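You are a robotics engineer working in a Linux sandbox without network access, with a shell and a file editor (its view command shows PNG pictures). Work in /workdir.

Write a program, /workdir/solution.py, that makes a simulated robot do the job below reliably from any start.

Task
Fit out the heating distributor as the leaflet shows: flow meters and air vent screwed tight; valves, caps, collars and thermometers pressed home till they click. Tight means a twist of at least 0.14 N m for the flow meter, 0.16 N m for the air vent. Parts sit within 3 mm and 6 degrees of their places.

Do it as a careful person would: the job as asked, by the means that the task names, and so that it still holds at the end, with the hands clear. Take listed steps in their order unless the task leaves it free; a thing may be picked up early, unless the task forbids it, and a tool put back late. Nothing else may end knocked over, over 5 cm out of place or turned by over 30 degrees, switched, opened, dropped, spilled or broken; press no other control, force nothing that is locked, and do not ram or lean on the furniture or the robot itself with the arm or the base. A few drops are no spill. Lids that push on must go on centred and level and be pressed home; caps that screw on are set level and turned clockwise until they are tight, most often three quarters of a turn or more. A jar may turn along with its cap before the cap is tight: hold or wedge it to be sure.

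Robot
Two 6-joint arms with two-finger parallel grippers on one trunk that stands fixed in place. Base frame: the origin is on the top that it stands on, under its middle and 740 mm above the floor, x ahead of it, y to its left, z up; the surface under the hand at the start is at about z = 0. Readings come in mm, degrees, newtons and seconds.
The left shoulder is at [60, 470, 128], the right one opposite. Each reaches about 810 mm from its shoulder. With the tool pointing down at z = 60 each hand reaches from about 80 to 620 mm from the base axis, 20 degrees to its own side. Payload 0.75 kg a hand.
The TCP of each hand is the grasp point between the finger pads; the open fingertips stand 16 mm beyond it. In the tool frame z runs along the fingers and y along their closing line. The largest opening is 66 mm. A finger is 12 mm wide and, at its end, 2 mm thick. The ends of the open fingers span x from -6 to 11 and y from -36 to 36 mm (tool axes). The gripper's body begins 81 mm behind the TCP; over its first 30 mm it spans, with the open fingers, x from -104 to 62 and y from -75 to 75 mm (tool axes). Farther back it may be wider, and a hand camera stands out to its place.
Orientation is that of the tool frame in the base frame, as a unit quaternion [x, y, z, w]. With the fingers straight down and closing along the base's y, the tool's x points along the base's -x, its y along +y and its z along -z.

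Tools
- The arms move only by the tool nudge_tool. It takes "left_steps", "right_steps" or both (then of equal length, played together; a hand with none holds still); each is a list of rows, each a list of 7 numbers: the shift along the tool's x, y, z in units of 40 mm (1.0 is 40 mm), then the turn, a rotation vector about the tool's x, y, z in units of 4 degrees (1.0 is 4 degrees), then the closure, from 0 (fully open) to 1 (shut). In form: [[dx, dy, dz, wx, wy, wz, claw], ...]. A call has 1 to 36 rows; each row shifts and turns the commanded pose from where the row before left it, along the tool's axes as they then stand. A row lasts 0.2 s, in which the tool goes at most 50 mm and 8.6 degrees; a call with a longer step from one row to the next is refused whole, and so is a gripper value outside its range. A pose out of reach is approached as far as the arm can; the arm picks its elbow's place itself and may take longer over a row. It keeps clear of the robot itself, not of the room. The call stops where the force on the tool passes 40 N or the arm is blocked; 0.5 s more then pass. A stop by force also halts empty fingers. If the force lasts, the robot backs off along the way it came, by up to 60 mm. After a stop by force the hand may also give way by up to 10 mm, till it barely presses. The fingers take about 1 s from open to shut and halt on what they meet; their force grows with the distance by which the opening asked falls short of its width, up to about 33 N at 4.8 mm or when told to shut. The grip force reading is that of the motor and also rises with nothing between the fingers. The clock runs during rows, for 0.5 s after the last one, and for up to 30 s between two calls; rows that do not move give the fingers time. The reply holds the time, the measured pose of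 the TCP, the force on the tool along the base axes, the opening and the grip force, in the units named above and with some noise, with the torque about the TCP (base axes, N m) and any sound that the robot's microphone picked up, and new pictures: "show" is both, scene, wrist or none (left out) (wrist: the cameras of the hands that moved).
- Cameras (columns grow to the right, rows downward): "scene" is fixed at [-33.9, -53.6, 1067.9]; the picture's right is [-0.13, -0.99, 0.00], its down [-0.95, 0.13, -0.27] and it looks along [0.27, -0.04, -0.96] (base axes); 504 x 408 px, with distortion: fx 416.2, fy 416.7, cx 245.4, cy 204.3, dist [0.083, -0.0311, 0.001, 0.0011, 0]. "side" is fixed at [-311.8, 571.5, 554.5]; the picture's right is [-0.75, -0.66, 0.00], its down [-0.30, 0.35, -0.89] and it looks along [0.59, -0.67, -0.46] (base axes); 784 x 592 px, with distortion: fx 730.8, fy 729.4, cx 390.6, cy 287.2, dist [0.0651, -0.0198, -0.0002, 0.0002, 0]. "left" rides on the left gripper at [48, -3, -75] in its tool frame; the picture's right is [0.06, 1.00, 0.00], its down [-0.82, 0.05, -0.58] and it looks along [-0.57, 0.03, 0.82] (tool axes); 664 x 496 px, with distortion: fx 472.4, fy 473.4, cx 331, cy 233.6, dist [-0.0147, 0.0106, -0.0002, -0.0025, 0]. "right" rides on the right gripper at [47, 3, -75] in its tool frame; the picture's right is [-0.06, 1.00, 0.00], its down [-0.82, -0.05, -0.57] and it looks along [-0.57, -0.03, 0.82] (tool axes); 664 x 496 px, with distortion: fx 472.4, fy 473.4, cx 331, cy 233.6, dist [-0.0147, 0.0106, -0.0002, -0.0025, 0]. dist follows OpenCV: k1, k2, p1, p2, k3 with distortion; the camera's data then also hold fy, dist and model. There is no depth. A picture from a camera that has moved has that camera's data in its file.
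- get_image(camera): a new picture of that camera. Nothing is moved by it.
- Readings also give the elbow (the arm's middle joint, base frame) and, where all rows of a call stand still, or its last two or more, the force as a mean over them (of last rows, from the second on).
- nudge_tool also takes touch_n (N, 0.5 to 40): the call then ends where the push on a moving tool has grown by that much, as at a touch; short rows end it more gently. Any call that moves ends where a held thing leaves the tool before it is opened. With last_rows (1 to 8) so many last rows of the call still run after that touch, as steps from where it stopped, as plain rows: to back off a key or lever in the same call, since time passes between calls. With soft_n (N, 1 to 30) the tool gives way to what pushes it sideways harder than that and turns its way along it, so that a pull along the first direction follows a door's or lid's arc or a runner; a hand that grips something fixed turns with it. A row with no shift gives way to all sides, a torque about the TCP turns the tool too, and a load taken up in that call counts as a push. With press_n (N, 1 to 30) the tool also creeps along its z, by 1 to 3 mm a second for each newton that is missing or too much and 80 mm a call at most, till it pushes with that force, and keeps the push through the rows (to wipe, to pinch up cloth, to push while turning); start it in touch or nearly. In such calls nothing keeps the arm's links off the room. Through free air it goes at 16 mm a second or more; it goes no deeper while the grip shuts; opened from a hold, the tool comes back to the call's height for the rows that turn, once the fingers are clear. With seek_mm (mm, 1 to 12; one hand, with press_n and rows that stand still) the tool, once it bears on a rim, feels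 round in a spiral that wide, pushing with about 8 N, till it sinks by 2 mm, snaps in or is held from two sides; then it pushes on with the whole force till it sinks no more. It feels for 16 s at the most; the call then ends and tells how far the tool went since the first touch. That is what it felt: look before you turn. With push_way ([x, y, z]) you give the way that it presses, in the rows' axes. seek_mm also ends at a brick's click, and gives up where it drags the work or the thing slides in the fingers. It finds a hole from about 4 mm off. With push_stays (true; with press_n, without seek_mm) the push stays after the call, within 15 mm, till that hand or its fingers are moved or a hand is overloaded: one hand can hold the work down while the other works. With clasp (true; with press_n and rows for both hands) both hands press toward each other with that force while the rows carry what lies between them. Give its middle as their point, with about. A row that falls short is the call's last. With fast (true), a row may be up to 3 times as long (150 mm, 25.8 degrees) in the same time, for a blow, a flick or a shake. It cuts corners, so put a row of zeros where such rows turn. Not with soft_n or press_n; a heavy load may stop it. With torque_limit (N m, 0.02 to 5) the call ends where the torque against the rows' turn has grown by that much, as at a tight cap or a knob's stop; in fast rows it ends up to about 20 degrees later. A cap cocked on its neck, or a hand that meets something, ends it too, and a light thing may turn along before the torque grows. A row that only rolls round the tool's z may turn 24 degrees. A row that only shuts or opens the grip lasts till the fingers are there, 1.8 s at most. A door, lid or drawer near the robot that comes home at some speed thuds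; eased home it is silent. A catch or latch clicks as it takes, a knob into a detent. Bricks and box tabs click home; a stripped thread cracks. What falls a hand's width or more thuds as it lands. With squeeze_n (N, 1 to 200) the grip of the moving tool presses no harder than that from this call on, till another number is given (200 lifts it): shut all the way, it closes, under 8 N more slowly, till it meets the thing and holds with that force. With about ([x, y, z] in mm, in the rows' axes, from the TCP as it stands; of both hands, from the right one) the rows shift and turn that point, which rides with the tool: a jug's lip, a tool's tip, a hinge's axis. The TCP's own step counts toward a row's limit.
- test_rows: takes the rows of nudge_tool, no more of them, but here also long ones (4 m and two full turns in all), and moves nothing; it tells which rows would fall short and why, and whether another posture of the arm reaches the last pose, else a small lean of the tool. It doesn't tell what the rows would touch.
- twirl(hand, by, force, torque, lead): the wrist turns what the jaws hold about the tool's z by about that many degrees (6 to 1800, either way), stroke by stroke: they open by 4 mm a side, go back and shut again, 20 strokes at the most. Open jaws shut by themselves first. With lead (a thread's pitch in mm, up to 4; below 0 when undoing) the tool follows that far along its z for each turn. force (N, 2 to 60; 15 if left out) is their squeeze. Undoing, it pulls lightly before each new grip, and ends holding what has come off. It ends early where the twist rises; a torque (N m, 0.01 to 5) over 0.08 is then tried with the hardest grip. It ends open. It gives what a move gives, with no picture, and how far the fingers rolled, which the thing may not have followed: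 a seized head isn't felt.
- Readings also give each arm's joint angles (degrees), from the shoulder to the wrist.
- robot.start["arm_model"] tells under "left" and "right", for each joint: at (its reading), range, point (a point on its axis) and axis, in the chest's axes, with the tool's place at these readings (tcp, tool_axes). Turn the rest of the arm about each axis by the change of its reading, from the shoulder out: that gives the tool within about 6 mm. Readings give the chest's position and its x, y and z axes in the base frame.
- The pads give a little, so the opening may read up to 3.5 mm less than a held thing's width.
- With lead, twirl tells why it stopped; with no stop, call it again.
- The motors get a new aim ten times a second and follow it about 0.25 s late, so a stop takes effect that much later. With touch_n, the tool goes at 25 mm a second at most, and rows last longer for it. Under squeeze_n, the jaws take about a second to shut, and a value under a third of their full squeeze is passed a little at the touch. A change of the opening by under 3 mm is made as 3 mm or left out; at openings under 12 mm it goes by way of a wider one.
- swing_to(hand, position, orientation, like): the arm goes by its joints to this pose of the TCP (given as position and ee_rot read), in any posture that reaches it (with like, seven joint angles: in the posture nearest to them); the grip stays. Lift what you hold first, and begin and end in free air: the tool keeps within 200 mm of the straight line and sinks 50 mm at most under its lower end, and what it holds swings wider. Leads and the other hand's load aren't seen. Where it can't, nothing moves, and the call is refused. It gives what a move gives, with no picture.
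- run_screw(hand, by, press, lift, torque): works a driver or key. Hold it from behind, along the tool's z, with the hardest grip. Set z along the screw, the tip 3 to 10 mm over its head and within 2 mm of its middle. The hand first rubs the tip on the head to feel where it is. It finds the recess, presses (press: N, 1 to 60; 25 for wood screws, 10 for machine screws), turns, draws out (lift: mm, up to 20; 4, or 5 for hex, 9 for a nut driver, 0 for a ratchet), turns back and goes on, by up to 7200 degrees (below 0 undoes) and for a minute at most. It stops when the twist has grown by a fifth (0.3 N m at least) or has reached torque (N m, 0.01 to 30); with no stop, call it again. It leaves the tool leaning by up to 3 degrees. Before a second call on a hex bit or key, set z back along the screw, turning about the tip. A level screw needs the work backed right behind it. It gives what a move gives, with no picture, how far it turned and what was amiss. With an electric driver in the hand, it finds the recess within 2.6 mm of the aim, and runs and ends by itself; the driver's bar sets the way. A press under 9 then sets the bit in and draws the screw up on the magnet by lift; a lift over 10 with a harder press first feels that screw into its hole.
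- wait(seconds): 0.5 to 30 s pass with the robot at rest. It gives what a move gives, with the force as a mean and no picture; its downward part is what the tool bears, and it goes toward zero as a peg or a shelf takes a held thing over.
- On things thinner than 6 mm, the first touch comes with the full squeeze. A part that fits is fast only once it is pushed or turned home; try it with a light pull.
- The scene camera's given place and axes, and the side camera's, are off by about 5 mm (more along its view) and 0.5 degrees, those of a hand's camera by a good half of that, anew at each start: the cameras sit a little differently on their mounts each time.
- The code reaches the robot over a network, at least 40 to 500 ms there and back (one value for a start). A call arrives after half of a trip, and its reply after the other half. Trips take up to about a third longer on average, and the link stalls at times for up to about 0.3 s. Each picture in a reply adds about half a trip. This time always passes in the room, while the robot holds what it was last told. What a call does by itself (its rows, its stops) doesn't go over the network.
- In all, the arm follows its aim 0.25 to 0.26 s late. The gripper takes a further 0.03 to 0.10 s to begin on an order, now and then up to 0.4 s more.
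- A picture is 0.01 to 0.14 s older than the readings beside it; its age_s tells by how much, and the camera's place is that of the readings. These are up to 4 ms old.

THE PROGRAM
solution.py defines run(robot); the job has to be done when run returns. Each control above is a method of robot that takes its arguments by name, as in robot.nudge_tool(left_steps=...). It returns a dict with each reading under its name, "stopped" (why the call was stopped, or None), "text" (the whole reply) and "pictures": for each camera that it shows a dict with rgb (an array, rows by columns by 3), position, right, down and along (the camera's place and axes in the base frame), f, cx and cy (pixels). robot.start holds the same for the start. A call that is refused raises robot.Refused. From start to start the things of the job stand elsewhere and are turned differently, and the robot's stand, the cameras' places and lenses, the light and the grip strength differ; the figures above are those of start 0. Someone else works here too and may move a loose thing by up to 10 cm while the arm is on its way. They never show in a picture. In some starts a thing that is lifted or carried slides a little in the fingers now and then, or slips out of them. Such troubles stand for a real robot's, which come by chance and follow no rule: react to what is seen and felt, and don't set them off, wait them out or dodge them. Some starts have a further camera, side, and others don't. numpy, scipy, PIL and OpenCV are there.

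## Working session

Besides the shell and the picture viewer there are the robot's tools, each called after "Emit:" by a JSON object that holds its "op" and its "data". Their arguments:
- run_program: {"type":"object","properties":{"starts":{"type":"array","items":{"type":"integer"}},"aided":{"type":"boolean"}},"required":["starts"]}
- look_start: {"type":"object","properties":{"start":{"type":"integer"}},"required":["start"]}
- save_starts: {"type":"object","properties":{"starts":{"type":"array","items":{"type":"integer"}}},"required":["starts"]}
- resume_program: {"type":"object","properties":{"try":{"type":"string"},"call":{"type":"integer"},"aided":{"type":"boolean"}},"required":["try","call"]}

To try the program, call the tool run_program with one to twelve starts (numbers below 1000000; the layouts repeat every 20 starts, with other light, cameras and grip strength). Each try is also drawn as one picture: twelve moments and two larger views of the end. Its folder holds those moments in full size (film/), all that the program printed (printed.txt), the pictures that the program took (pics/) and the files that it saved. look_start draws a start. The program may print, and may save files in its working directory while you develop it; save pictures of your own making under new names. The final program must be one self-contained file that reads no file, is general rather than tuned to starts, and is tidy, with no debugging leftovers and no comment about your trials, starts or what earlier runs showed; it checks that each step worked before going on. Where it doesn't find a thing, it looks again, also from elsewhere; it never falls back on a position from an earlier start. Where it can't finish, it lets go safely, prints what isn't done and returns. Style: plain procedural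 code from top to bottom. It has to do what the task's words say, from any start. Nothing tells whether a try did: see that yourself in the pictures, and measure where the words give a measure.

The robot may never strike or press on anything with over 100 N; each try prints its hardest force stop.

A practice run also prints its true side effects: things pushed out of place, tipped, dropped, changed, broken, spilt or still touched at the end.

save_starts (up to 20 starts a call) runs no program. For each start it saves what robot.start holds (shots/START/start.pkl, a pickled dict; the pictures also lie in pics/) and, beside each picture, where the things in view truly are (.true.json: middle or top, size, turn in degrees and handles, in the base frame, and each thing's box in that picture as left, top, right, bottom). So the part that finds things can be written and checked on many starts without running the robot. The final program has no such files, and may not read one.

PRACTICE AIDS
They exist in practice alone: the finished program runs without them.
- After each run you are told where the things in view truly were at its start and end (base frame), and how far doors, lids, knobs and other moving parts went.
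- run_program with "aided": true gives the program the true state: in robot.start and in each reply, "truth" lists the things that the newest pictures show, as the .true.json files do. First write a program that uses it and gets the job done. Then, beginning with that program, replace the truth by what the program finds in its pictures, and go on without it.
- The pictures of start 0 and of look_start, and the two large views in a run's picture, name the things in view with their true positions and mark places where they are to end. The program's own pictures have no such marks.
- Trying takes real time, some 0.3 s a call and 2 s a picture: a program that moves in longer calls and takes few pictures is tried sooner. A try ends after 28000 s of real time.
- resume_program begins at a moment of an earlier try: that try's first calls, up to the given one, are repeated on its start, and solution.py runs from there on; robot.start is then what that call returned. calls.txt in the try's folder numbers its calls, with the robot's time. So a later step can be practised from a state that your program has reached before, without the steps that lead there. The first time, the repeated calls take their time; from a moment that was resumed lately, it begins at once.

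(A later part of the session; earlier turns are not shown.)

```bash
cd /workdir && cat src/a_head.py src/b_geom.py src/c_shapes.py src/d_arm.py src/f_room.py
```

```text
"""Fits out the heating distributor in the order of its leaflet.

The hand cameras find the distributor and calibrate both arms against it. Each part is then found,
picked, measured in the fingers, set into its seat, screwed or pressed home, and checked.
Lengths are in mm, forces in N, joint angles in radians and other angles in degrees.
"""
from itertools import product
from types import SimpleNamespace as Record

import cv2
import numpy as np
from scipy.optimize import least_squares
from scipy.spatial import ConvexHull
from scipy.spatial.transform import Rotation

UP = np.array([0.0, 0.0, 1.0])
RANDOM = np.random.default_rng(0)


class Setback(Exception):
    """A step did not go as planned, and is worth another try."""


class Failure(Exception):
    """The job cannot be finished."""


# ---------------------------------------------------------------- poses

def pose(position=(0, 0, 0), turn=(0, 0, 0)):
    """A 4 x 4 pose from a position and a rotation vector."""
    T = np.eye(4)
    T[:3, :3] = cv2.Rodrigues(np.radians(turn, dtype=float))[0]
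    T[:3, 3] = position
    return T


def inverse(T):
    out = np.eye(4)
    out[:3, :3] = T[:3, :3].T
    out[:3, 3] = -T[:3, :3].T @ T[:3, 3]
    return out


def apply(T, points):
    return np.asarray(points) @ T[:3, :3].T + T[:3, 3]


def raised(T, height):
    return pose((0, 0, height)) @ T


def along(T, distance):
    """The pose T shifted along its own z."""
    return T @ pose((0, 0, distance))


def difference(A, B):
    """The shift and the turn, in the outer frame's axes, that lead from pose A to pose B."""
    return np.r_[B[:3, 3] - A[:3, 3], Rotation.from_matrix(B[:3, :3] @ A[:3, :3].T).as_rotvec(degrees=True)]


def moved(T, by):
    """The pose T shifted by by[:3] and turned about its own origin by by[3:], in the outer frame's axes."""
    out = pose(turn=by[3:]) @ T
    out[:3, 3] = T[:3, 3] + by[:3]
    return out


def length(v):
    return np.linalg.norm(v, axis=-1)


def unit(v):
    return v / np.maximum(length(v), 1e-9)[..., None]


def angle_between(a, b):
    return np.degrees(np.arccos(np.clip(a @ b, -1, 1)))


def bearing(v):
    return np.degrees(np.arctan2(v[1], v[0]))


def leaning(position, yaw, tilt):
    """A pose whose z leans from the vertical by tilt toward the direction yaw."""
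    return pose(position, (0, 0, yaw)) @ pose(turn=(0, tilt, 0))


def hand_pose(position, yaw, tilt=0):
    """Fingers down and the camera looking toward yaw; a positive tilt lowers the camera's side."""
    return leaning(position, yaw, 180 - tilt)


def ramp(value, low, high):
    return np.clip((value - low) / (high - low), 0, 1)


# ---------------------------------------------------------------- shapes

PLAIN, BRASS, RED, BLUE, BLACK, WHITE = range(6)


def shape(name, solids, rings, lines=(), marks=()):
    """Solids are upright cylinders (x, y, bottom, top, radius, colour) and marks are flat ones that only
    give a colour. Rings (x, y, z, radius) and lines (two points each) are the edges seen in pictures."""
    solids = np.array(solids, float).reshape(-1, 6)
    return Record(name=name, solids=solids, rings=np.array(rings, float).reshape(-1, 4),
                  lines=np.array(lines, float).reshape(-1, 2, 3),
                  painted=np.vstack([solids, np.reshape(marks, (-1, 6))]))


def turned(name, solids, rings, marks=(), grip=(0, 0)):
    """A shape that is round about its z. It is given from its foot up, and its origin is its middle.
    The fingers take it between the two heights of grip."""
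    half = solids[-1][1] / 2
    solids, marks = ([(0, 0, low - half, high - half, *rest) for low, high, *rest in rows] for rows in (solids, marks))
    made = shape(name, solids, [(0, 0, z - half, radius) for z, radius in rings], marks=marks)
    made.half, made.width, made.grip = half, 2 * made.solids[:, 4].max(), np.subtract(grip, half)
    made.bare, made.nest = made, None
    return made


def thermometer(name, colour):
    return turned(name, [(0, 21.6, 3.7, PLAIN), (21.6, 31.6, 17.9, colour), (31.6, 33, 14, WHITE)],
                  [(0, 3.7), (21.6, 17.9), (31.6, 17.9), (33, 14)], grip=(21.6, 31.6))


def nest(height, radius, bore):
    return turned("nest", [(0, height, radius, BLACK)], [(0, radius), (height, radius), (height, bore)],
                  [(height, height + 0.1, bore, PLAIN)])


def joined(body, part, offset):
    """A shape with a part added to it."""
    shift = np.array([*offset, offset[2], 0, 0])
    marks = np.vstack([body.painted[len(body.solids):], part.painted[len(part.solids):] + shift])
    return shape(body.name, np.vstack([body.solids, part.solids + shift]),
                 np.vstack([body.rings, part.rings + (*offset, 0)]), body.lines, marks)


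def nested(part, ring, lift):
    """A part as it stands in its nest, with its foot that far over the tray."""
    down = ring.half - part.half - lift
    made = shape(part.name, np.vstack([ring.solids + (0, 0, down, down, 0, 0), part.solids]),
                 np.vstack([ring.rings[:2] + (0, 0, down, 0), part.rings]), marks=part.painted[len(part.solids):])
    made.half, made.bare, made.nest = part.half + lift, part, ring
    return made


FLOW_METER = turned("flow meter", [(0, 10, 7.85, BRASS), (10, 22, 13.4, BLACK), (22, 62, 7.5, PLAIN)],
                    [(0, 6.85), (1, 7.85), (10, 7.85), (10, 13.4), (22, 13.4), (22, 7.5), (33, 7.5), (39, 7.5),
                     (45, 7.5), (51, 7.5), (57, 7.5), (62, 7.2)], [(22, 22.1, 13.4, PLAIN)], grip=(10, 22))
AIR_VENT = turned("air vent", [(0, 10, 5.7, BRASS), (10, 20, 9.5, BRASS), (20, 50, 14.9, BRASS), (50, 53, 13, BRASS),
                               (53, 61, 4.45, BLACK)],
                  [(0, 5.7), (20, 14.9), (50, 14.9), (53, 13), (53, 4.45), (61, 4.45)], grip=(27, 50))
COLLAR = turned("collar", [(0, 12, 16.9, RED)], [(0, 16.75), (0, 14), (12, 16.9), (12, 8.1)],
                [(12, 12.1, 8.1, PLAIN), (-0.1, 0, 8.1, PLAIN)], grip=(0.5, 12))
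VALVE = turned("valve insert", [(0, 18, 8.85, BRASS), (18, 28, 11.45, BRASS), (28, 34, 1.95, PLAIN)],
               [(0, 7.7), (5.2, 8.85), (6.7, 8.85), (11.2, 8.85), (12.7, 8.85), (18, 11.45), (28, 11.45), (34, 1.95)],
               grip=(18, 28))
CAP = turned("cap", [(0, 24.7, 16.2, BLUE), (24.7, 27, 14, BLUE)], [(0, 16.2), (0, 13.4), (24.7, 16), (27, 14)],
             grip=(10, 24.7))
RED_THERMOMETER = thermometer("red thermometer", RED)
BLUE_THERMOMETER = thermometer("blue thermometer", BLUE)
for part in (FLOW_METER, AIR_VENT, COLLAR, VALVE, CAP, RED_THERMOMETER, BLUE_THERMOMETER):
    part.tray = "left" if part.name in ("valve insert", "cap", "blue thermometer") else "right"
METER_NEST, VENT_NEST = nest(12, 12.7, 9.2), nest(12, 11, 7.5)
VALVE_NEST, STEM_NEST = nest(8, 13.7, 10.3), nest(22, 8.3, 5)

# The ways in which things rest on a tray: shape, tilt, height of the middle, the colours that give them away,
# and how far the match has to exceed that of a more usual way.
RESTS = [(nested(FLOW_METER, METER_NEST, 2), 0, 33, [BLACK], 0),
         (FLOW_METER, 99, 12, [BRASS, BLACK], 0), (FLOW_METER, 87, 15, [BRASS], 0),
         (FLOW_METER, 74, 19, [BRASS], 0.05), (FLOW_METER, 110, 17, [BRASS], 0.05),
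         (nested(AIR_VENT, VENT_NEST, 2), 0, 33, [BRASS], 0), (AIR_VENT, 90, 15, [BRASS], 0.05),
         (nested(VALVE, VALVE_NEST, 0), 0, 17.5, [BRASS, BLACK], 0), (VALVE, 81, 12, [BRASS], 0),
         (VALVE, 0, 17, [BRASS], 0.05), (VALVE, 150, 16, [BRASS], 0.1),
         (METER_NEST, 0, 6, [BLACK], 0.1), (VALVE_NEST, 0, 4, [BLACK], 0.1),
         (COLLAR, 0, 6, [RED], 0), (COLLAR, 18, 11, [RED], 0.18), (COLLAR, 90, 17, [RED], 0.1),
         (COLLAR, 162, 11, [RED], 0.2), (COLLAR, 180, 6, [RED], 0.08),
         (CAP, 0, 13.5, [BLUE], 0), (CAP, 24, 18, [BLUE], 0.1), (CAP, 90, 16, [BLUE], 0.05),
         (CAP, 156, 18, [BLUE], 0.1), (CAP, 180, 13.5, [BLUE], 0.05)]
for dial, tint in ((RED_THERMOMETER, RED), (BLUE_THERMOMETER, BLUE)):
    RESTS += [(nested(dial, STEM_NEST, 2), 0, 19, [tint], 0), (dial, 56, 12, [tint], 0.05),
              (dial, 90, 18, [tint], 0.05), (dial, 180, 16.5, [tint], 0.1)]

TRAY_FLOOR = 4
TRAY_AHEAD, TRAY_ASIDE = 332, 315     # where to look for a tray first: ahead of the robot, aside of the distributor
TRAY_SIZE = np.array([120, 131])      # from its middle
TRAY_RIMS = np.array([[(-120, -131, 0), (-116.5, 131, 12)], [(116.5, -131, 0), (120, 131, 12)],
                      [(-120, -131, 0), (120, -127.5, 12)], [(-120, 127.5, 0), (120, 131, 12)]])
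TRAY_NESTS = {"left": [(0, 0), (0, 78), (0, -78), (70, 0)], "right": [(0, 0), (0, 78), (0, -78), (70, 78), (70, -78)]}

BAR_TOP = 73
MIDDLE = 85                 # height of the distributor's origin, which lies between its middle sockets
FLOW_BAR, RETURN_BAR = 40, -40
CIRCUITS, WELL_END, VENT_END = (56, 0, -56), 112, -112


def distributor():
    solids, rings, lines, marks = [], [], [], []
    sockets = [(FLOW_BAR, y, 8.5, [(84, 13.45)]) for y in CIRCUITS]
    sockets += [(RETURN_BAR, y, 9.35, [(85.2, 15.9), (90, 13)]) for y in CIRCUITS]
    sockets += [(x, WELL_END, 4.25, [(94, 8.95)]) for x in (FLOW_BAR, RETURN_BAR)]
    sockets += [(FLOW_BAR, VENT_END, 6.4, [(84, 10.9)])]
    for x, y, bore, steps in sockets:
        low = BAR_TOP - MIDDLE
        rings.append((x, y, low, steps[0][1]))
        for top, radius in steps:
            solids.append((x, y, low, top - MIDDLE, radius, BRASS))
            low = top - MIDDLE
            rings.append((x, y, low, radius))
        rings.append((x, y, low, bore))
        marks.append((x, y, low, low + 0.1, bore, PLAIN))
    for x, colour in ((FLOW_BAR, RED), (RETURN_BAR, BLUE)):
        z = BAR_TOP - MIDDLE
        corners = [(x - 8.95, 73.5, z), (x + 8.95, 73.5, z), (x + 8.95, 99.5, z), (x - 8.95, 99.5, z)]
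        lines += list(zip(corners, corners[1:] + corners[:1]))
        marks += [(x, y, z, z + 0.1, 8.7, colour) for y in (82.4, 90.6)]
    return shape("distributor", solids, rings, lines, marks)


DISTRIBUTOR = distributor()

# The hand in the tool frame. A finger is given by sections: z, x from and to, y from and to beyond half the gap.
FINGER = np.array([(17, -1.3, 10.2, 0, 2.2), (0, -8, 13, 1, 9.5), (-31, -20.5, 22, 4, 24.5),
                   (-48, -27, 32, 5, 29), (-72, -20, 23, 7, 28)])
FINGER_EDGES = np.array([[(10.2, 0, 17), (-1.3, 0, 17)], [(-1.3, 0, 17), (-18.4, 4.6, -30)],
                         [(9.9, 5.8, 9), (15.9, 17.9, -20)]])
PALM = np.array([[(-34, -76, -105), (32, 76, -72)], [(32, -14, -112), (62, 14, -67)],
                 [(-115, -24, -145), (-30, 24, -94)], [(-38, -38, -235), (38, 38, -105)]])
WIDEST = 66


def both_sides(points, gap):
    """Points on one finger, placed on both fingers at that opening."""
    points = points + (0, gap / 2, 0)
    return np.concatenate([points, points * (1, -1, 1)])


def thing(kind, at):
    return Record(shape=kind, pose=at)


# ---------------------------------------------------------------- arms

AXES = np.degrees([(0, 0, 1), (0, 1, 0), (0, 1, 0), (0, 0, 1), (0, 1, 0), (0, 0, 1)])
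FRICTION = np.radians([0.14, 0.35, 0.2, 0.12, 0.14, 0.18])   # lag of each joint behind its command
DRAG = np.radians([0, 0.075, 0.055, 0.1, 0.25, 0])           # further lag for each N m of gravity
SAG = np.radians([0, 0.15, 0.045, 0.3, 0.3, 0])              # how far each N m of gravity pulls a joint along
COMPLIANCE = np.radians([0, 0.216, 0.252, 0, 1.54, 0])       # how far a command lies ahead for each N m that it pushes
LOWEST = np.radians([-150, -80, 16, -140, 14, -165])
HIGHEST = np.radians([150, 75, 158, 140, 120, 165])


def make_arm(robot, side):
    model = robot.start["arm_model"][side]
    shoulder, elbow, wrist = np.array(model["point"])[[1, 3, 5]]
    links = [0, length(elbow - shoulder), length(wrist - elbow), 0, length(model["tcp"] - wrist), 0]
    arm = Record(side=side, shoulder=shoulder + robot.start["chest position"], links=links,
                 errors=np.zeros(19), sense=np.zeros(6), claw=0.0, held=None, parked=False, clicks=0)
    read(arm, robot.start)
    arm.aim = arm.q + lead(arm, arm.q)
    picture = robot.start["pictures"][side]
    lens = pose(picture["position"])
    lens[:3, :3] = Rotation.from_matrix(np.transpose([picture[k] for k in ("right", "down", "along")])).as_matrix()
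    arm.drawn_mount = inverse(frames(arm, arm.q)[-1]) @ lens
    return arm


def frames(arm, q):
    """The pose at each joint, from the waist out; the last one is the tool's."""
    T, out = pose(arm.shoulder), []
    for angle, axis, link in zip(q, AXES, arm.links):
        T = T @ pose(turn=axis * angle)
        out.append(T)
        T = T.copy()
        T[:3, 3] += link * T[:3, 2]
    return out


def joints(arm, T):
    """The joint angles that give the tool this pose; a pose out of reach gives a straight elbow."""
    _, upper, fore, _, hand, _ = arm.links
    wrist = T[:3, 3] - hand * T[:3, 2] - arm.shoulder
    span = length(wrist)
    waist = np.arctan2(wrist[1], wrist[0])
    bend = np.arccos(np.clip((span ** 2 - upper ** 2 - fore ** 2) / (2 * upper * fore), -1, 1))
    lean = np.arccos(wrist[2] / span) - np.arctan2(fore * np.sin(bend), upper + fore * np.cos(bend))
    R = leaning((0, 0, 0), np.degrees(waist), np.degrees(lean + bend))[:3, :3].T @ T[:3, :3]
    return np.array([waist, lean, bend, np.arctan2(R[1, 2], R[0, 2]), np.arccos(np.clip(R[2, 2], -1, 1)),
                     np.arctan2(R[2, 1], -R[2, 0])])


def within_limits(q):
    return bool(np.all((q > LOWEST) & (q < HIGHEST)))


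def leverage(links, point):
    """The torque on each joint (N m) of one newton that pulls a point down."""
    return -1e-3 * np.cross(links[np.arange(6), :3, AXES.argmax(1)], point - links[:, :3, 3])[:, 2]


def gravity(arm, q):
    """The torque of the arm's weight on each joint."""
    links = np.array(frames(arm, q))
    return 9.81 * (leverage(links, links[4, :3, 3]) + 0.9 * leverage(links, along(links[5], -90)[:3, 3]))


def lead(arm, q):
    """How far the command has to lie ahead of joints that last moved in the sense arm.sense."""
    load = gravity(arm, q)
    return arm.sense * (FRICTION + DRAG * np.abs(load)) - SAG * load


def misreading(arm, q):
    """True joint angles less those that are read: a fixed part, and a part that grows with the load."""
    return np.radians(arm.errors[:6] + np.r_[0, arm.errors[6:10], 0] * gravity(arm, q))


def tool(arm, q=None):
    """Where the tool truly is at these joint readings."""
    q = arm.q if q is None else q
    return pose(arm.errors[10:13]) @ frames(arm, q + misreading(arm, q))[-1]


def mount(arm):
    """The hand camera's pose in the tool frame."""
    return moved(arm.drawn_mount, arm.errors[13:19])


def readings_for(arm, T):
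    """The joint readings at which the tool truly has this pose."""
    q = joints(arm, pose(-arm.errors[10:13]) @ T)
    return q - misreading(arm, q - misreading(arm, q))


def read(arm, reply):
    T = pose(reply[arm.side + "_position"])
    T[:3, :3] = Rotation.from_quat(reply[arm.side + "_ee_rot"]).as_matrix()
    arm.q, arm.gap = joints(arm, T), reply[arm.side + "_finger_gap"]
    arm.twist = -T[:3, 2] @ reply[arm.side + "_moment"]


def send(robot, arm, steps, **options):
    """Play steps (shift and turn along the tool's axes) with the present closure."""
    rows = [[*map(float, np.divide(step, (40, 40, 40, 4, 4, 4))), arm.claw] for step in steps]
    try:
        reply = robot.nudge_tool(**{arm.side + "_steps": rows}, **options)
    except robot.Refused as refusal:
        arm.aim = arm.q + lead(arm, arm.q)
        raise Setback(f"a move was refused: {refusal}") from None
    read(arm, reply)
    arm.parked = False
    arm.clicks += "snap" in reply.get("heard", "")
    if reply["stopped"]:
        arm.sense = np.zeros(6)
        arm.aim = arm.q + lead(arm, arm.q)
    return reply


def steer(robot, arm, aims, show="none", **options):
    """Command these joint angles one after the other, each in as few rows as it takes."""
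    poses = [frames(arm, arm.aim)[-1]]
    for before, aim in zip([arm.aim, *aims], aims):
        step = difference(poses[-1], frames(arm, aim)[-1])
        rows = int(max(length(step[:3]) / 46, length(step[3:]) / 8)) + 1
        poses += [frames(arm, q)[-1] for q in np.linspace(before, aim, rows + 1)[1:]]
    steps = [difference(np.eye(4), inverse(A) @ B) for A, B in zip(poses, poses[1:])]
    arm.aim = aims[-1]
    for first in range(0, len(steps), 36):
        reply = send(robot, arm, steps[first:first + 36], show=show if first + 36 >= len(steps) else "none", **options)
        if reply["stopped"]:
            break
    return reply


def follow(robot, arm, path, free=True, **options):
    """Lead the joints through these readings. After a move in free air the lag is known anew."""
    aims, before = [], arm.q
    for q in path:
        moving = np.abs(q - before) > np.radians(0.06)
        arm.sense, before = np.where(moving, np.sign(q - before), arm.sense), np.where(moving, q, before)
        aims.append(q + lead(arm, q))
    reply = steer(robot, arm, aims, **options)
    if free and not reply["stopped"]:
        arm.aim = arm.q + lead(arm, arm.q)
    return reply


def relax(robot, arm):
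    """Take the strain out of the joints where they stand."""
    arm.sense = np.zeros(6)
    steer(robot, arm, list(np.linspace(arm.aim, arm.q + lead(arm, arm.q), 3)[1:]))


def joint_line(arm, start, end, pace=26):
    """Evenly turning joints, eased at both ends, with the tool going at most pace mm a row."""
    poses = [frames(arm, q)[-1] for q in np.linspace(start, end, 7)]
    steps = np.array([difference(A, B) for A, B in zip(poses, poses[1:])])
    rows = 6 * max(length(steps[:, :3]).max() / pace, length(steps[:, 3:]).max() / 6.5)
    count = int(np.ceil(rows)) + 2
    speeds = np.minimum(1, (np.minimum(np.arange(count), np.arange(count)[::-1]) + 1) / 3)
    return list(start + (np.cumsum(speeds) / speeds.sum())[:, None] * (end - start))


def straight_line(arm, start, end, pace):
    """The joint readings that take the tool straight from one pose to another."""
    step = difference(start, end)
    count = max(1, int(np.ceil(max(length(step[:3]) / pace, length(step[3:]) / 4))))
    return [readings_for(arm, moved(start, step * (k + 1) / count)) for k in range(count)]


def unhindered(reply):
    if reply["stopped"]:
        raise Setback("the arm was stopped: " + reply["stopped"])
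    return reply


def glide(robot, arm, goal, pace=8, **options):
    return unhindered(follow(robot, arm, straight_line(arm, tool(arm), goal, pace), **options))


def run_up(arm, goal, onward):
    """Readings that end just short of a pose, with each joint's friction taken up for the move that follows."""
    q = readings_for(arm, goal)
    sense = np.where(readings_for(arm, onward) > q - 1e-3, 1, -1)
    return [q - sense * share * np.radians([0.5, 0.4, 0.5, 0.8, 0.8, 0.8]) for share in (1, 0.7, 0.4, 0.4, 0.4)]


def dipped(arm, q, depth):
    """Joint readings with the tool that much lower, by a turn of the shoulder alone."""
    return q + np.eye(6)[1] * depth / length((tool(arm, q)[:3, 3] - arm.shoulder)[:2])


def dip(robot, arm, depth, pace=6):
    arm.aim = arm.q + lead(arm, arm.q)
    path = np.linspace(arm.q, dipped(arm, arm.q, depth), int(abs(depth) / pace) + 3)[1:]
    return unhindered(follow(robot, arm, list(path)))


def open_to(arm, gap):
    """Set the opening that the fingers take in the next move."""
    arm.claw = float(np.clip(1 - gap / WIDEST, 0, 1))


def set_gap(robot, arm, gap, **options):
    open_to(arm, gap)
    return send(robot, arm, np.zeros((1, 6)), **options)


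# ---------------------------------------------------------------- keeping clear

# Boxes (low and high corner) that the hands stay out of. The y of the leaning leaflet, the extinguisher
# and the wall is reckoned from the middle of the bench.
TRUNK = np.array([[(-200, -70, 0), (70, 70, 900)]])
BARS = np.array([[(-60, -156, -90), (60, 156, BAR_TOP - MIDDLE)], [(-80, -100, -90), (80, 100, 6 - MIDDLE)]])
FURNITURE = np.array([*([(500 + 0.6 * z, -290, z), (900, 290, top)] for z, top in ((0, 45), (45, 95), (95, 420))),
                      [(475, -900, 0), (900, -255, 420)], [(435, -900, 0), (900, -445, 900)]])
LIFTS = [(7, 0), (3, -10), (15, 0), (8, -25), (28, 8), (20, -35), (45, 25), (60, 45)]       # shoulder back, elbow bent
ARM_BASE = shape("arm base", [(0, 0, -128, 90, 115, PLAIN)], [])


def finger_points():
    heights = np.r_[17, 14, 10:-73:-6]
    x0, x1, y0, y1 = (np.interp(-heights, -FINGER[:, 0], column) for column in FINGER.T[1:])
    return np.vstack([np.c_[x0 + share * (x1 - x0), y, heights] for share in np.linspace(0, 1, 4) for y in (y0, y1)])


def palm_points():
    points = []
    for low, high in PALM:
        grid = np.array(list(product(*(np.linspace(a, b, int((b - a) / 13) + 2) for a, b in zip(low, high)))))
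        points.append(grid[np.any((grid == low) | (grid == high), axis=1)])
    return np.vstack(points)


FINGER_POINTS, PALM_POINTS = finger_points(), palm_points()


def rim_points(item, levels=2):
    """Points round each solid of a thing, at so many heights."""
    angles = np.linspace(0, 2 * np.pi, 10, endpoint=False)
    return apply(item.pose, [(x + radius * np.cos(a), y + radius * np.sin(a), z) for x, y, low, high, radius, _
                             in item.shape.solids for z in np.linspace(low, high, levels) for a in angles])


def outside_by(excess):
    return length(np.maximum(excess, 0)) + np.minimum(excess.max(-1), 0)


def box_distance(boxes, points):
    return outside_by(np.maximum(boxes[:, 0] - points[:, None], points[:, None] - boxes[:, 1])).min(1)


def thing_distance(item, points):
    local, solids = apply(inverse(item.pose), points)[:, None], item.shape.solids
    sideways = length(local[..., :2] - solids[:, :2]) - solids[:, 4]
    lengthways = np.maximum(solids[:, 2] - local[..., 2], local[..., 2] - solids[:, 3])
    return outside_by(np.stack([sideways, lengthways], -1)).min(1)


def floor_at(world, point):
    """The height of the tray or the bench under a point."""
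    on_tray = any(np.all(np.abs(apply(inverse(tray), point)[:2]) < TRAY_SIZE) for tray in world.trays.values())
    return TRAY_FLOOR if on_tray else 0


def distance_to_room(world, points, spared=(), floor=TRAY_FLOOR):
    """How far each point is from the nearest obstacle; small things count only nearby."""
    boxes = np.vstack([TRUNK, FURNITURE + (0, world.middle, 0)])
    gaps = np.minimum(points[:, 2] - floor, box_distance(boxes, points))
    for arm in world.arms:
        gaps = np.minimum(gaps, thing_distance(thing(ARM_BASE, pose(arm.shoulder)), points))

    def count(near, distance):
        if near.any():
            gaps[near] = np.minimum(gaps[near], distance(points[near]))

    beside_bars = box_distance(BARS[:1], apply(inverse(world.distributor.pose), points))
    count(beside_bars < 120, lambda some: box_distance(BARS, apply(inverse(world.distributor.pose), some)))
    count(beside_bars < 95, lambda some: thing_distance(world.distributor, some))
    for tray in world.trays.values():
        count(points[:, 2] < 40, lambda some: box_distance(TRAY_RIMS, apply(inverse(tray), some)))
    for item in world.things:
        if not any(item is other for other in spared):
            count(length(points - item.pose[:3, 3]) < item.shape.half + 45, lambda some: thing_distance(item, some))
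    return gaps


def clearance(world, hand, gap, held=None, spared=(), floor=TRAY_FLOOR):
    """The room to spare round the hand and what it holds. Points far from the fingertips need more of it."""
    points = np.vstack([both_sides(FINGER_POINTS, gap), PALM_POINTS] + ([rim_points(held, 4)] if held else []))
    return (distance_to_room(world, apply(hand, points), spared, floor) - 0.04 * np.maximum(-points[:, 2], 0)).min()


def route(world, arm, start, end):
    """A free way by the joints, with the arm lifted and drawn in as much as it needs, or None."""
    def room(q):
        return clearance(world, tool(arm, q), max(arm.gap, WIDEST * (1 - arm.claw)), arm.held)

    def needed(q):
        return min(12, *(margin + 0.1 * length(tool(arm, q)[:3, 3] - point) for point, margin in ends))

    def is_open(first, last):
        return all(room(q) >= needed(q) for q in joint_line(arm, first, last, 14)[1:])

    def detours(q):
        lifts = [q + np.radians([0, -back, bend, 0, 0, 0]) for back, bend in LIFTS]
        return [q] + [lift for lift in lifts if within_limits(lift) and is_open(q, lift)]

    ends = [(tool(arm, q)[:3, 3], room(q) - 3) for q in (start, end)]
    if is_open(start, end):
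        return joint_line(arm, start, end)
    offers = [[start, up, down, end] for up, down in product(detours(start), detours(end))]
    for corners in sorted(offers, key=lambda corners: length(np.diff(corners, axis=0)[:, :3]).sum()):
        if is_open(*corners[1:3]):
            legs = [(first, last) for first, last in zip(corners, corners[1:]) if first is not last]
            return [q for first, last in legs for q in joint_line(arm, first, last)]
    return None


def park(robot, world, arm):
    """Take an arm out of the way, over its own side of the bench."""
    if not arm.parked:
        path = route(world, arm, arm.q, readings_for(arm, hand_pose(arm.shoulder + (230, 0, 110), 0)))
        if path is None:
            raise Setback("no free way back")
        unhindered(follow(robot, arm, path))
        arm.parked = True


def make_way(robot, world, arm):
    for other in world.arms:
        if other is not arm:
            park(robot, world, other)


def arrive(robot, world, arm, goal, onward):
    """Travel to a pose, ready to go on toward another, and take a picture there."""
    make_way(robot, world, arm)
    ending = run_up(arm, goal, onward)
    path = route(world, arm, arm.q, ending[0]) if within_limits(ending[0]) else None
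    if path is None:
        raise Setback("no free way")
    return view_in(arm, unhindered(follow(robot, arm, path + ending[1:], show="wrist")))


def strain(arm, hand):
    """How awkward a pose is for the arm: near its full reach, far wound up, or with its wrist nearly straight
    or bent so far that it trembles."""
    q = joints(arm, hand)
    if not within_limits(q):
        return np.inf
    _, _, bend, roll, pitch, twist = np.degrees(q)
    wrist = 3 * ramp(-pitch, -35, -14) ** 2 + ramp(pitch, 60, 90) + (roll / 150) ** 2 + (twist / 170) ** 4
    return 6 * ramp(-bend, -55, -15) ** 2 + wrist


def looking_at(point, distance, yaw, tilt):
    """The hand's pose from which a point shows just beyond the open fingertips."""
    return hand_pose(point, yaw, tilt) @ pose(-np.array((48, 0, -75)) - distance * np.array((-0.47, 0, 0.88)))


def view_from(robot, world, arm, point, distance, turn=0, tilt=0, margin=15):
    """Look at a point, as nearly as is safe with this tilt and this turn from the arm's own direction."""
    make_way(robot, world, arm)
    outward = bearing(point - arm.shoulder)
    offers = [(looking_at(point, distance + back, outward + turn + more_turn, tilt + more_tilt),
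               (more_turn / 40) ** 2 + (more_tilt / 15) ** 2 + back / 20)
              for back, more_turn, more_tilt in product((0, 30, 70), range(-160, 181, 20), range(-30, 31, 10))]
    for cost, hand in sorted(((cost + strain(arm, hand), hand) for hand, cost in offers), key=lambda offer: offer[0]):
        if np.isfinite(cost) and clearance(world, hand, WIDEST, arm.held) > margin:
            path = route(world, arm, arm.q, readings_for(arm, hand))
            if path is not None:
                return view_in(arm, unhindered(follow(robot, arm, path + path[-1:] * 2, show="wrist")))
    raise Setback("no place to look from")
```

```bash
cd /workdir && cat src/i_plan.py src/j_hands.py
```

```text
# ---------------------------------------------------------------- seats and grasps

PAD = np.array([4.0, 0, 9.0])        # the middle of the finger pads, in the tool frame
TIP = np.array([4.5, 0, 17])         # the middle between the fingertips
TIPS = FINGER_POINTS[FINGER_POINTS[:, 2] > -10]
PADS = TIPS[TIPS[:, 1] < 2]          # their inner faces
DRAG_WAY = 42
STATIONS = {"flow meter": (37, 46, 55), "valve insert": (7,)}       # other heights at which a lying part can be lifted

# The tilts at which each part can be put down.
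LAYINGS = {"flow meter": [99], "air vent": [90], "collar": [0, 90], "valve insert": [0, 81], "cap": [0, 90],
           "red thermometer": [56, 90], "blue thermometer": [56, 90]}


def seat(kind, x, y, mouth, rest, home, twist=None, shoulder=None, straddle=3):
    """A part's place on the distributor. Its foot enters at the height mouth, is let go at rest and ends at home.
    It is screwed tight with a twist, or else pressed on its shoulder with the fingertips straddle apart."""
    return Record(shape=kind, x=x, y=y, mouth=mouth, rest=rest, home=home, twist=twist, shoulder=shoulder,
                  straddle=straddle, foot=None, done=False, turned=0, presses=0, clicks=0)


def leaflet():
    """The seats, step by step as the leaflet numbers them."""
    return [[seat(FLOW_METER, FLOW_BAR, y, 84, 79.5, 74, twist=0.14) for y in CIRCUITS],
            [seat(AIR_VENT, FLOW_BAR, VENT_END, 84, 78.5, 74.5, twist=0.16)],
            [seat(COLLAR, FLOW_BAR, y, 136, 92, 90, shoulder=12, straddle=22) for y in CIRCUITS],
            [seat(VALVE, RETURN_BAR, y, 90, 74, 72, shoulder=28, straddle=10) for y in CIRCUITS],
            [seat(CAP, RETURN_BAR, y, 106, 87, 85.5, shoulder=27) for y in CIRCUITS],
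            [seat(RED_THERMOMETER, FLOW_BAR, WELL_END, 94, 79, 74.5, shoulder=33)],
            [seat(BLUE_THERMOMETER, RETURN_BAR, WELL_END, 94, 79, 74.5, shoulder=33)]]


def over(world, place, height):
    return apply(world.distributor.pose, (place.x, place.y, height - MIDDLE))


def seated(world, place, foot, spin=0):
    """The pose of a part over its seat, with its foot at that height."""
    return world.distributor.pose @ pose((place.x, place.y, foot + place.shape.half - MIDDLE), (0, 0, spin))


def assembly(world, without=None):
    """The distributor's shape with the parts that are in their seats."""
    body = DISTRIBUTOR
    for place in sum(world.steps, []):
        if place.foot is not None and place is not without:
            body = joined(body, place.shape, (place.x, place.y, place.foot + place.shape.half - MIDDLE))
    return body


def note_foot(world, place, foot):
    place.foot = foot
    world.distributor.shape = assembly(world)


def grasp(kind, lean, station=None):
    """The hand in a part's frame, leaning by that much from the part's axis; on its grip, or at a station along it."""
    hand = hand_pose((0, 0, 0), 0, lean) @ pose(-PAD)
    if abs(lean) > 70:
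        return raised(hand, kind.grip.mean() if station is None else station - kind.half)
    return raised(hand, kind.grip[0] + 1 - apply(hand, TIPS)[:, 2].min())


def width_at(kind, station, reach=0):
    """The width of a part at its grip, or its greatest width within reach of a station along it."""
    if station is None:
        return kind.width
    low, high = (kind.solids[:, 2:4] + kind.half).T
    return 2 * kind.solids[(low < station + reach) & (high > station - reach), 4].max()


def stands(item):
    return abs(item.pose[2, 2]) > 0.97


def gripping(world, item, grip):
    """The hand that takes a resting thing with a grip, and the thing's pose in that hand."""
    middle, axis = item.pose[:3, 3], item.pose[:3, 2]
    yaw, tilt = (0, 180 * (axis[2] < 0)) if stands(item) else (bearing(axis), angle_between(axis, UP))
    frame = leaning(middle, yaw, tilt) @ pose(turn=(0, 0, grip.spin))
    hand = frame @ grasp(item.shape.bare, grip.lean, grip.station)
    lowest = apply(hand, both_sides(TIPS, grip.gap))[:, 2].min()
    hand = raised(hand, max(grip.lift, floor_at(world, middle) + 1.3 - lowest))
    return hand, inverse(hand) @ frame


def cheapest(offers, room, enough=4.0):
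    """Of offers (cost first), the one that is cheapest once a lack of room is counted in; or None."""
    best = None
    for offer in sorted((offer for offer in offers if np.isfinite(offer[0])), key=lambda offer: offer[0]):
        if best and offer[0] >= best[0]:
            break
        spare = room(*offer[1:])
        cost = offer[0] + 4 * (1 - min(spare, enough) / enough) ** 2
        if spare > 0 and (best is None or cost < best[0]):
            best = (cost, *offer[1:])
    return best


def room_to_grip(world, hand, width, gap, item=None):
    """The room to spare beside the fingers as they come in and as they close; they may come close to the floor."""
    closing = np.vstack([both_sides(PADS, opening) for opening in np.arange(width, gap, 2.5)])
    room = distance_to_room(world, apply(hand, closing), [item], -4).min() + world.leeway / 4
    for back in (0, 12, 30):
        if room > 0:
            coming = clearance(world, along(hand, -back), gap, spared=[item], floor=-4)
            room = min(room, coming + back / 10 + world.leeway)
    return room


def plan_taking(world, arm, item, lean, spins=None, station=None, lift=0):
    """How best to take a thing with this lean: (cost, grip) or None."""
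    kind, offers = item.shape.bare, []
    width = width_at(kind, station)
    from_above = [half + roll for half in (0, 180) for roll in range(-24, 25, 12)]
    for spin in spins or (range(0, 360, 15) if stands(item) else from_above):
        grip = Record(lean=lean, spin=spin, station=station, lift=lift, width=width, gap=width + 14)
        hand, in_hand = gripping(world, item, grip)
        shallow = length((inverse(in_hand) - grasp(kind, lean, station))[:3, 3])
        if hand[2, 2] < -0.55 and shallow < 5:
            cost = strain(arm, hand) + (shallow / 3) ** 2 + (0 if stands(item) else abs((spin + 90) % 180 - 90) / 8)
            cost += sum(5 * np.exp(-(length(difference(hand, failed)) / 30) ** 2) for failed in world.failed_grips)
            offers += [(cost + tight, Record(**{**vars(grip), "gap": width + spare}))
                       for spare, tight in ((14, 0), (7, 1), (4, 3))]
    return cheapest(offers, lambda grip: room_to_grip(world, gripping(world, item, grip)[0], width, grip.gap, item))


def plan_setting(world, arm, place, in_hand, wanted=None):
    """The turn at which a part, held as in_hand, is best set into its seat: (cost, spin) or None."""
    held = thing(place.shape, in_hand)

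    def hand(foot, spin):
        return seated(world, place, foot, spin) @ inverse(in_hand)

    def room(spin):
        spare = clearance(world, hand(place.rest, spin), place.shape.width + 9)
        if spare < 0:
            return spare
        return min(spare, clearance(world, hand(place.mouth + 12, spin), place.shape.width, held) - 2)

    return cheapest([(strain(arm, hand(place.mouth + 12, spin)) + 0.1 * strain(arm, hand(place.rest, spin))
                      + (0 if wanted in (None, spin) else 2), spin) for spin in range(0, 360, 10)], room)


def plan_move(world, item, places):
    """How best to bring a loose part to one of some seats in one go, or None."""
    best = None
    for lean, arm in product(sorted(range(-65, 66, 5), key=abs), world.arms):
        slant = (lean / 35) ** 2
        taking = (best is None or slant < best.cost) and plan_taking(world, arm, item, lean)
        for place in places if taking and (best is None or slant + taking[0] < best.cost) else ():
            setting = plan_setting(world, arm, place, inverse(grasp(place.shape, lean)))
            if setting and item.shape.nest is STEM_NEST:        # a dial keeps facing the robot
                skew = bearing(world.trays[place.shape.tray][:3, 0])
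                taking = plan_taking(world, arm, item, lean, [setting[1] + skew]) or taking
            if setting and (best is None or slant + taking[0] + setting[0] < best.cost):
                best = Record(cost=slant + taking[0] + setting[0], item=item, arm=arm, grip=taking[1], place=place,
                              spin=setting[1])
    return best


def plan_pickup(world, item):
    """How best to take a thing only to put it down elsewhere or another way round, or None."""
    ways = [(((abs(lean) - 90) / 35) ** 2, lean, None, 0) for lean in range(-135, 136, 15)]
    ways += [(cost + 2 * (lift > 0), lean, station, lift)
             for lean, lift in product((90, -90, 105, -105, 75, -75), (0, 4.5))
             for cost, station in [(0, None)] + [(2, station) for station in STATIONS.get(item.shape.name, ())]]
    best = None
    for (cost, lean, station, lift), arm in product(sorted(ways, key=lambda way: way[0]), world.arms):
        taking = (best is None or cost < best.cost) and plan_taking(world, arm, item, lean, None, station, lift)
        if taking and (best is None or cost + taking[0] < best.cost):
            best = Record(cost=cost + taking[0], item=item, arm=arm, grip=taking[1], place=None)
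    return best


def plan_dragging(world, item):
    """How best to draw a thing that cannot be gripped into the open with the shut fingertips, or None."""
    middle, offers = item.pose[:3, 3], []
    for heading, turn, tilt, height in product(range(0, 360, 20), range(0, 360, 45), (0, 20, -20), (5, 12)):
        way = pose(turn=(0, 0, heading))[:3, 0]
        behind = middle + way * (((rim_points(item) - middle) @ way).min() - 12)
        start = hand_pose((*behind[:2], floor_at(world, middle) + height), heading + turn, tilt) @ pose(-TIP)
        outward = min(length(middle + DRAG_WAY * way - tray[:3, 3]) for tray in world.trays.values()) / 10
        cost = outward + height / 12 + RANDOM.random()
        offers += [(cost + strain(arm, start), arm, start, way) for arm in world.arms]

    def room(arm, start, way):
        spare = clearance(world, start, 0, floor=-4)
        for shift in np.linspace(12, DRAG_WAY, 4) if spare > 0 else ():
            points = rim_points(item, 3) + (shift - 6) * way
            spare = min(spare, clearance(world, pose(shift * way) @ start, 0, spared=[item], floor=-4),
                        distance_to_room(world, points, [item], -20).min() + 2)
        return spare

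    best = cheapest(offers, room)
    return best and Record(cost=best[0], item=item, arm=best[1], grip=None, place=None, start=best[2], way=best[3])


def plan_laying(world, arm, topple=0):
    """Where on or before a tray the held part is best put down, so that it is easy to take again; or None.
    If the hand cannot bring it to rest, it is let go at a slant from which it topples."""
    kind, offers = arm.held.shape, []
    tilts = {rest + slant for rest in LAYINGS[kind.name] for slant in (topple, -topple) if rest or not topple}
    for tilt, turn, spin in product(tilts, range(-150, 181, 30), (0, 180)):
        at = leaning((0, 0, 0), turn, tilt) @ pose(turn=(0, 0, spin))
        if (at @ inverse(arm.held.pose))[2, 2] > -0.55:
            continue
        height = -rim_points(thing(kind, at))[:, 2].min()
        for x, y in product([-170, *range(-90, 91, 15)], range(-105, 106, 15)):
            middle = apply(world.trays[arm.side], (x, y, height))
            middle[2] += floor_at(world, middle)
            at = leaning(middle, bearing(arm.shoulder - middle) + turn, tilt)
            again = at @ pose(turn=(0, 0, 180)) @ grasp(kind, 0 if tilt == 0 else -45 if abs(turn) < 70 else -90)
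            at = at @ pose(turn=(0, 0, spin))
            hand = at @ inverse(arm.held.pose)
            askew = (tilt > 0) * (1 + min((turn / 60) ** 2, 3) + 6 * (abs(turn) > 70))
            cost = strain(arm, hand) + min(strain(arm, again), 5) + askew + 2 * (x < -90)
            offers.append((cost + 0.3 * RANDOM.random(), at, hand, again))

    def room(at, *hands):
        spare = distance_to_room(world, rim_points(thing(kind, at), 5), floor=-20).min() - 4
        for hand in hands:
            spare = spare if spare < 0 else min(spare, room_to_grip(world, hand, kind.width, kind.width + 14))
        return spare

    best = cheapest(offers, room, 8)
    if best is None and topple < 45:
        return plan_laying(world, arm, topple + 15)


# ---------------------------------------------------------------- taking and setting

HOVER = 25          # how far over its seat's mouth a part is held for the last look


def carried(arm):
    """The held part as it stands in the room."""
    return thing(arm.held.shape, tool(arm) @ arm.held.pose)


def sight_held(view):
    """Measure how the part lies in the fingers: square to the pads, or else askew. False if it does not show."""
    arm = view.arm
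    square, askew = carried(arm), carried(arm)
    part = square if refit(view, square, [], spread_of((4, 0.4, 4), (1, 8, 1), tool(arm)), 14) else None
    if square.quality < 0.45 and refit(view, askew, [], spread_of((5, 1, 5), (9, 12, 9), tool(arm)), 24):
        part = askew if askew.quality > square.quality + 0.1 else part
    if part:
        arm.held.pose = inverse(tool(arm)) @ part.pose
    return bool(part)


def track_distributor(world, view, others):
    """Follow the distributor, which may have slid on the bench. False if too little of it shows."""
    if len(visible_edges(view, camera(view), world.distributor, others)[0]) < 70:
        return False
    for slack in (1, 3):
        model = thing(world.distributor.shape, world.distributor.pose)
        refit(view, model, others, spread_of((2.5 * slack, 2.5 * slack, 0.2), (0.03, 0.03, 0.8 * slack)), 3)
        if model.quality > 0.35:
            world.distributor.pose = pose((*model.pose[:2, 3], MIDDLE), (0, 0, bearing(model.pose[:3, 0])))
            return True
    return False


def view_seat(robot, world, arm, place, turn):
    """A clear picture of a seat and of the distributor round it."""
    view = view_from(robot, world, arm, over(world, place, MIDDLE), 190, turn)
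    if not track_distributor(world, view, [carried(arm)] if arm.held else []):
        raise Setback("the distributor is not where it was")
    return view


def holds(arm):
    """Whether the fingers are shut on the part, and on nothing besides it."""
    return arm.held is not None and arm.claw == 1 and arm.held.least_gap < arm.gap < arm.held.widest_gap


def draw_out(robot, world, arm):
    """Bring the held part and the fingers out from under whatever overhangs them."""
    def room(shift):
        way = [(*np.divide(shift, 2), 3)] + [(*shift, rise) for rise in range(5, 34, 7)]
        spare = min(clearance(world, pose(step) @ tool(arm), arm.gap, arm.held, floor=-20) for step in way)
        return min(spare, 0) - length(shift) / 8

    shift = max(product((0, -5, 5, -11, 11, -18, 18), repeat=2), key=room)
    if any(shift):
        glide(robot, arm, pose((*shift, 5)) @ tool(arm), 4)


def take(robot, world, plan):
    """Look at a loose part from close by, close the fingers on it and lift it."""
    arm, item, grip, kind = plan.arm, plan.item, plan.grip, plan.item.shape.bare
    open_to(arm, WIDEST)
    planned = gripping(world, item, grip)[0]
    world.failed_grips.append(planned)
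    view = arrive(robot, world, arm, along(planned, -55), planned)
    there = refit(view, item, neighbours(world, item), resting_spread(item), 10)
    hand, in_hand = gripping(world, item, grip)
    if not there or length(difference(planned, hand)[3:]) > 25:
        raise Setback(f"the {kind.name} is not where it was")
    if len(world.failed_grips) == 1 and stranger_near(world, view, item.pose[:3, 3]):
        raise Setback(f"something has come to lie beside the {kind.name}")
    if room_to_grip(world, hand, grip.width, grip.gap, item) < -1.5:
        raise Setback(f"no room for the fingers beside the {kind.name}")
    open_to(arm, grip.gap)
    glide(robot, arm, along(hand, -20))
    glide(robot, arm, hand, 5)
    arm.held = thing(kind, inverse(tool(arm)) @ hand @ in_hand)
    arm.held.pose[1, 3], arm.held.by_grip = 0, grip.station is None
    arm.held.least_gap, arm.held.widest_gap = grip.width - 5, width_at(kind, grip.station, 12) + 0.3
    forget(world, item)
    set_gap(robot, arm, 0, squeeze_n=200 if arm.held.by_grip else 12)
    if holds(arm):
        arm.held.widest_gap = kind.width + 3       # once lifted, it may shift in the fingers
        if not item.shape.nest:
            draw_out(robot, world, arm)
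        glide(robot, arm, raised(tool(arm), 32))
    if not holds(arm):
        raise Setback(f"the fingers did not get the {kind.name}")
    world.failed_grips, world.leeway = [], 0


def let_go(robot, world, arm):
    """Open the fingers a little, without strain in the arm, and draw them back."""
    relax(robot, arm)
    set_gap(robot, arm, arm.held.shape.width + 9, squeeze_n=200)
    arm.held = None
    hand = tool(arm)
    glide(robot, arm, raised(along(hand, -15), 20), 6)


def lay_down(robot, world, arm):
    """Put the held part on a free spot of the tray."""
    at = plan_laying(world, arm)
    if at is None:
        raise Setback("no room to put the part down")
    hand = at @ inverse(arm.held.pose)
    spare = 0.5 if sight_held(arrive(robot, world, arm, raised(hand, 40), hand)) else 4
    hand = at @ inverse(arm.held.pose)
    fingertips = apply(hand, both_sides(TIPS, arm.gap))[:, 2].min()
    glide(robot, arm, raised(hand, max(spare, floor_at(world, at[:3, 3]) + 1 - fingertips)), 5, free=False)
    world.things.append(thing(arm.held.shape, at))
    world.lay_downs += 1
    let_go(robot, world, arm)


def drag(robot, world, plan):
    """Draw a thing aside with the shut fingertips, and see where it has got to."""
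    arm, start = plan.arm, plan.start
    open_to(arm, 0)
    arrive(robot, world, arm, raised(start, 45), start)
    glide(robot, arm, start, 5)
    glide(robot, arm, pose(DRAG_WAY * plan.way) @ start, 4)
    glide(robot, arm, raised(pose(-5 * plan.way) @ tool(arm), 50))
    plan.item.pose = pose((DRAG_WAY - 6) * plan.way) @ plan.item.pose
    survey_spot(robot, world, arm, plan.item.pose[:3, 3], 240)


def foot_of(world, arm, place):
    """Where the held part's foot is: sideways from its seat's axis, and its height."""
    part = inverse(world.distributor.pose) @ carried(arm).pose
    return apply(part, (0, 0, -place.shape.half)) - (place.x, place.y, -MIDDLE)


def line_up(robot, world, arm, place, spin):
    """Hold the part over its seat and measure both, till they agree with the plan. The answer is the spin,
    or None if the part cannot be set as it is held."""
    tracked = False
    for _ in range(5):
        setting = plan_setting(world, arm, place, arm.held.pose, spin)
        if setting is None:
            break
        spin = setting[1]
        planned = seated(world, place, place.mouth + HOVER, spin) @ inverse(arm.held.pose)
        view = arrive(robot, world, arm, planned, raised(planned, -HOVER))
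        if not sight_held(view):
            break
        tracked = track_distributor(world, view, [carried(arm)]) or tracked
        change = difference(planned, seated(world, place, place.mouth + HOVER, spin) @ inverse(arm.held.pose))
        if not tracked:
            tracked = bool(view_seat(robot, world, arm, place, 0))
        elif length(change[:3]) < 5 and length(change[3:]) < 4:
            return spin
    return None


def swaying(arm, path, radius):
    """A path with a widening spiral laid over it. The shoulder is left out, so that it keeps its push."""
    links = np.array(frames(arm, path[0]))
    rates = np.cross(links[np.arange(6), :3, AXES.argmax(1)], links[-1, :3, 3] - links[:, :3, 3])
    rates[1] = 0
    turns = rates @ np.linalg.inv(rates.T @ rates + 900 * np.eye(3))
    radii = np.r_[np.linspace(0.3, 1, len(path) - 2), 0, 0] * radius
    return [q + r * turns @ (np.cos(row), np.sin(row), 0) for row, (q, r) in enumerate(zip(path, radii))]


def lower(robot, world, arm, place, spin):
    """Lower the part into its seat by stages, so that it bears only lightly on what stops it.
    At the mouth, and wherever it sticks, the hand works it in with small circles."""
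    def line(start, end, pace):
        start, end = (seated(world, place, foot, spin) @ inverse(arm.held.pose) for foot in (start, end))
        return straight_line(arm, start, end, pace)

    unhindered(follow(robot, arm, line(place.mouth + HOVER - 4, place.mouth + 4, 4)))
    foot, radius = foot_of(world, arm, place)[2], 2
    while foot > place.rest + 1.5 and radius < 5.5:
        goal = max(min(foot, place.mouth + 2) - 7, place.rest - 3)
        path = swaying(arm, line(foot, goal, (foot - goal) / 22), radius) if radius else line(foot, goal, 1.5)
        unhindered(follow(robot, arm, path, free=False))
        before, foot = foot, foot_of(world, arm, place)[2]
        radius = 0 if foot < min(goal + 2.5, before - 2) else max(radius + 1, 2)


def is_down(robot, world, arm, place):
    """Whether the held part stands well inside its seat. A picture tells if it has slid or turned in the fingers."""
    view = look(robot, arm)
    part = carried(arm)
    shows = refit(view, part, [world.distributor], spread_of((2.5, 0.4, 2.5), (1, 4, 1), tool(arm)), 8)
    if shows and part.quality > 0.4:
        arm.held.pose = inverse(tool(arm)) @ part.pose
    tilt = angle_between(carried(arm).pose[:3, 2], UP)
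    return tilt < 5 and foot_of(world, arm, place)[2] < place.rest + max(2.5, 0.4 * (place.mouth - place.rest))


def clicks(world):
    return sum(arm.clicks for arm in world.arms)


def set_in(robot, world, arm, place, spin):
    """Put the held part into its seat and let it go."""
    place.turned, place.clicks = 0, clicks(world)
    for _ in range(4):
        spin = line_up(robot, world, arm, place, spin)
        if spin is None:
            break
        lower(robot, world, arm, place, spin)
        if is_down(robot, world, arm, place) or clicks(world) > place.clicks:
            note_foot(world, place, place.rest)
            world.lay_downs = 0
            let_go(robot, world, arm)
            return
        relax(robot, arm)
        glide(robot, arm, raised(tool(arm), place.mouth + 12 - foot_of(world, arm, place)[2]), 5)
    lay_down(robot, world, arm)
    raise Setback(f"the {place.shape.name} did not go into its seat")
```

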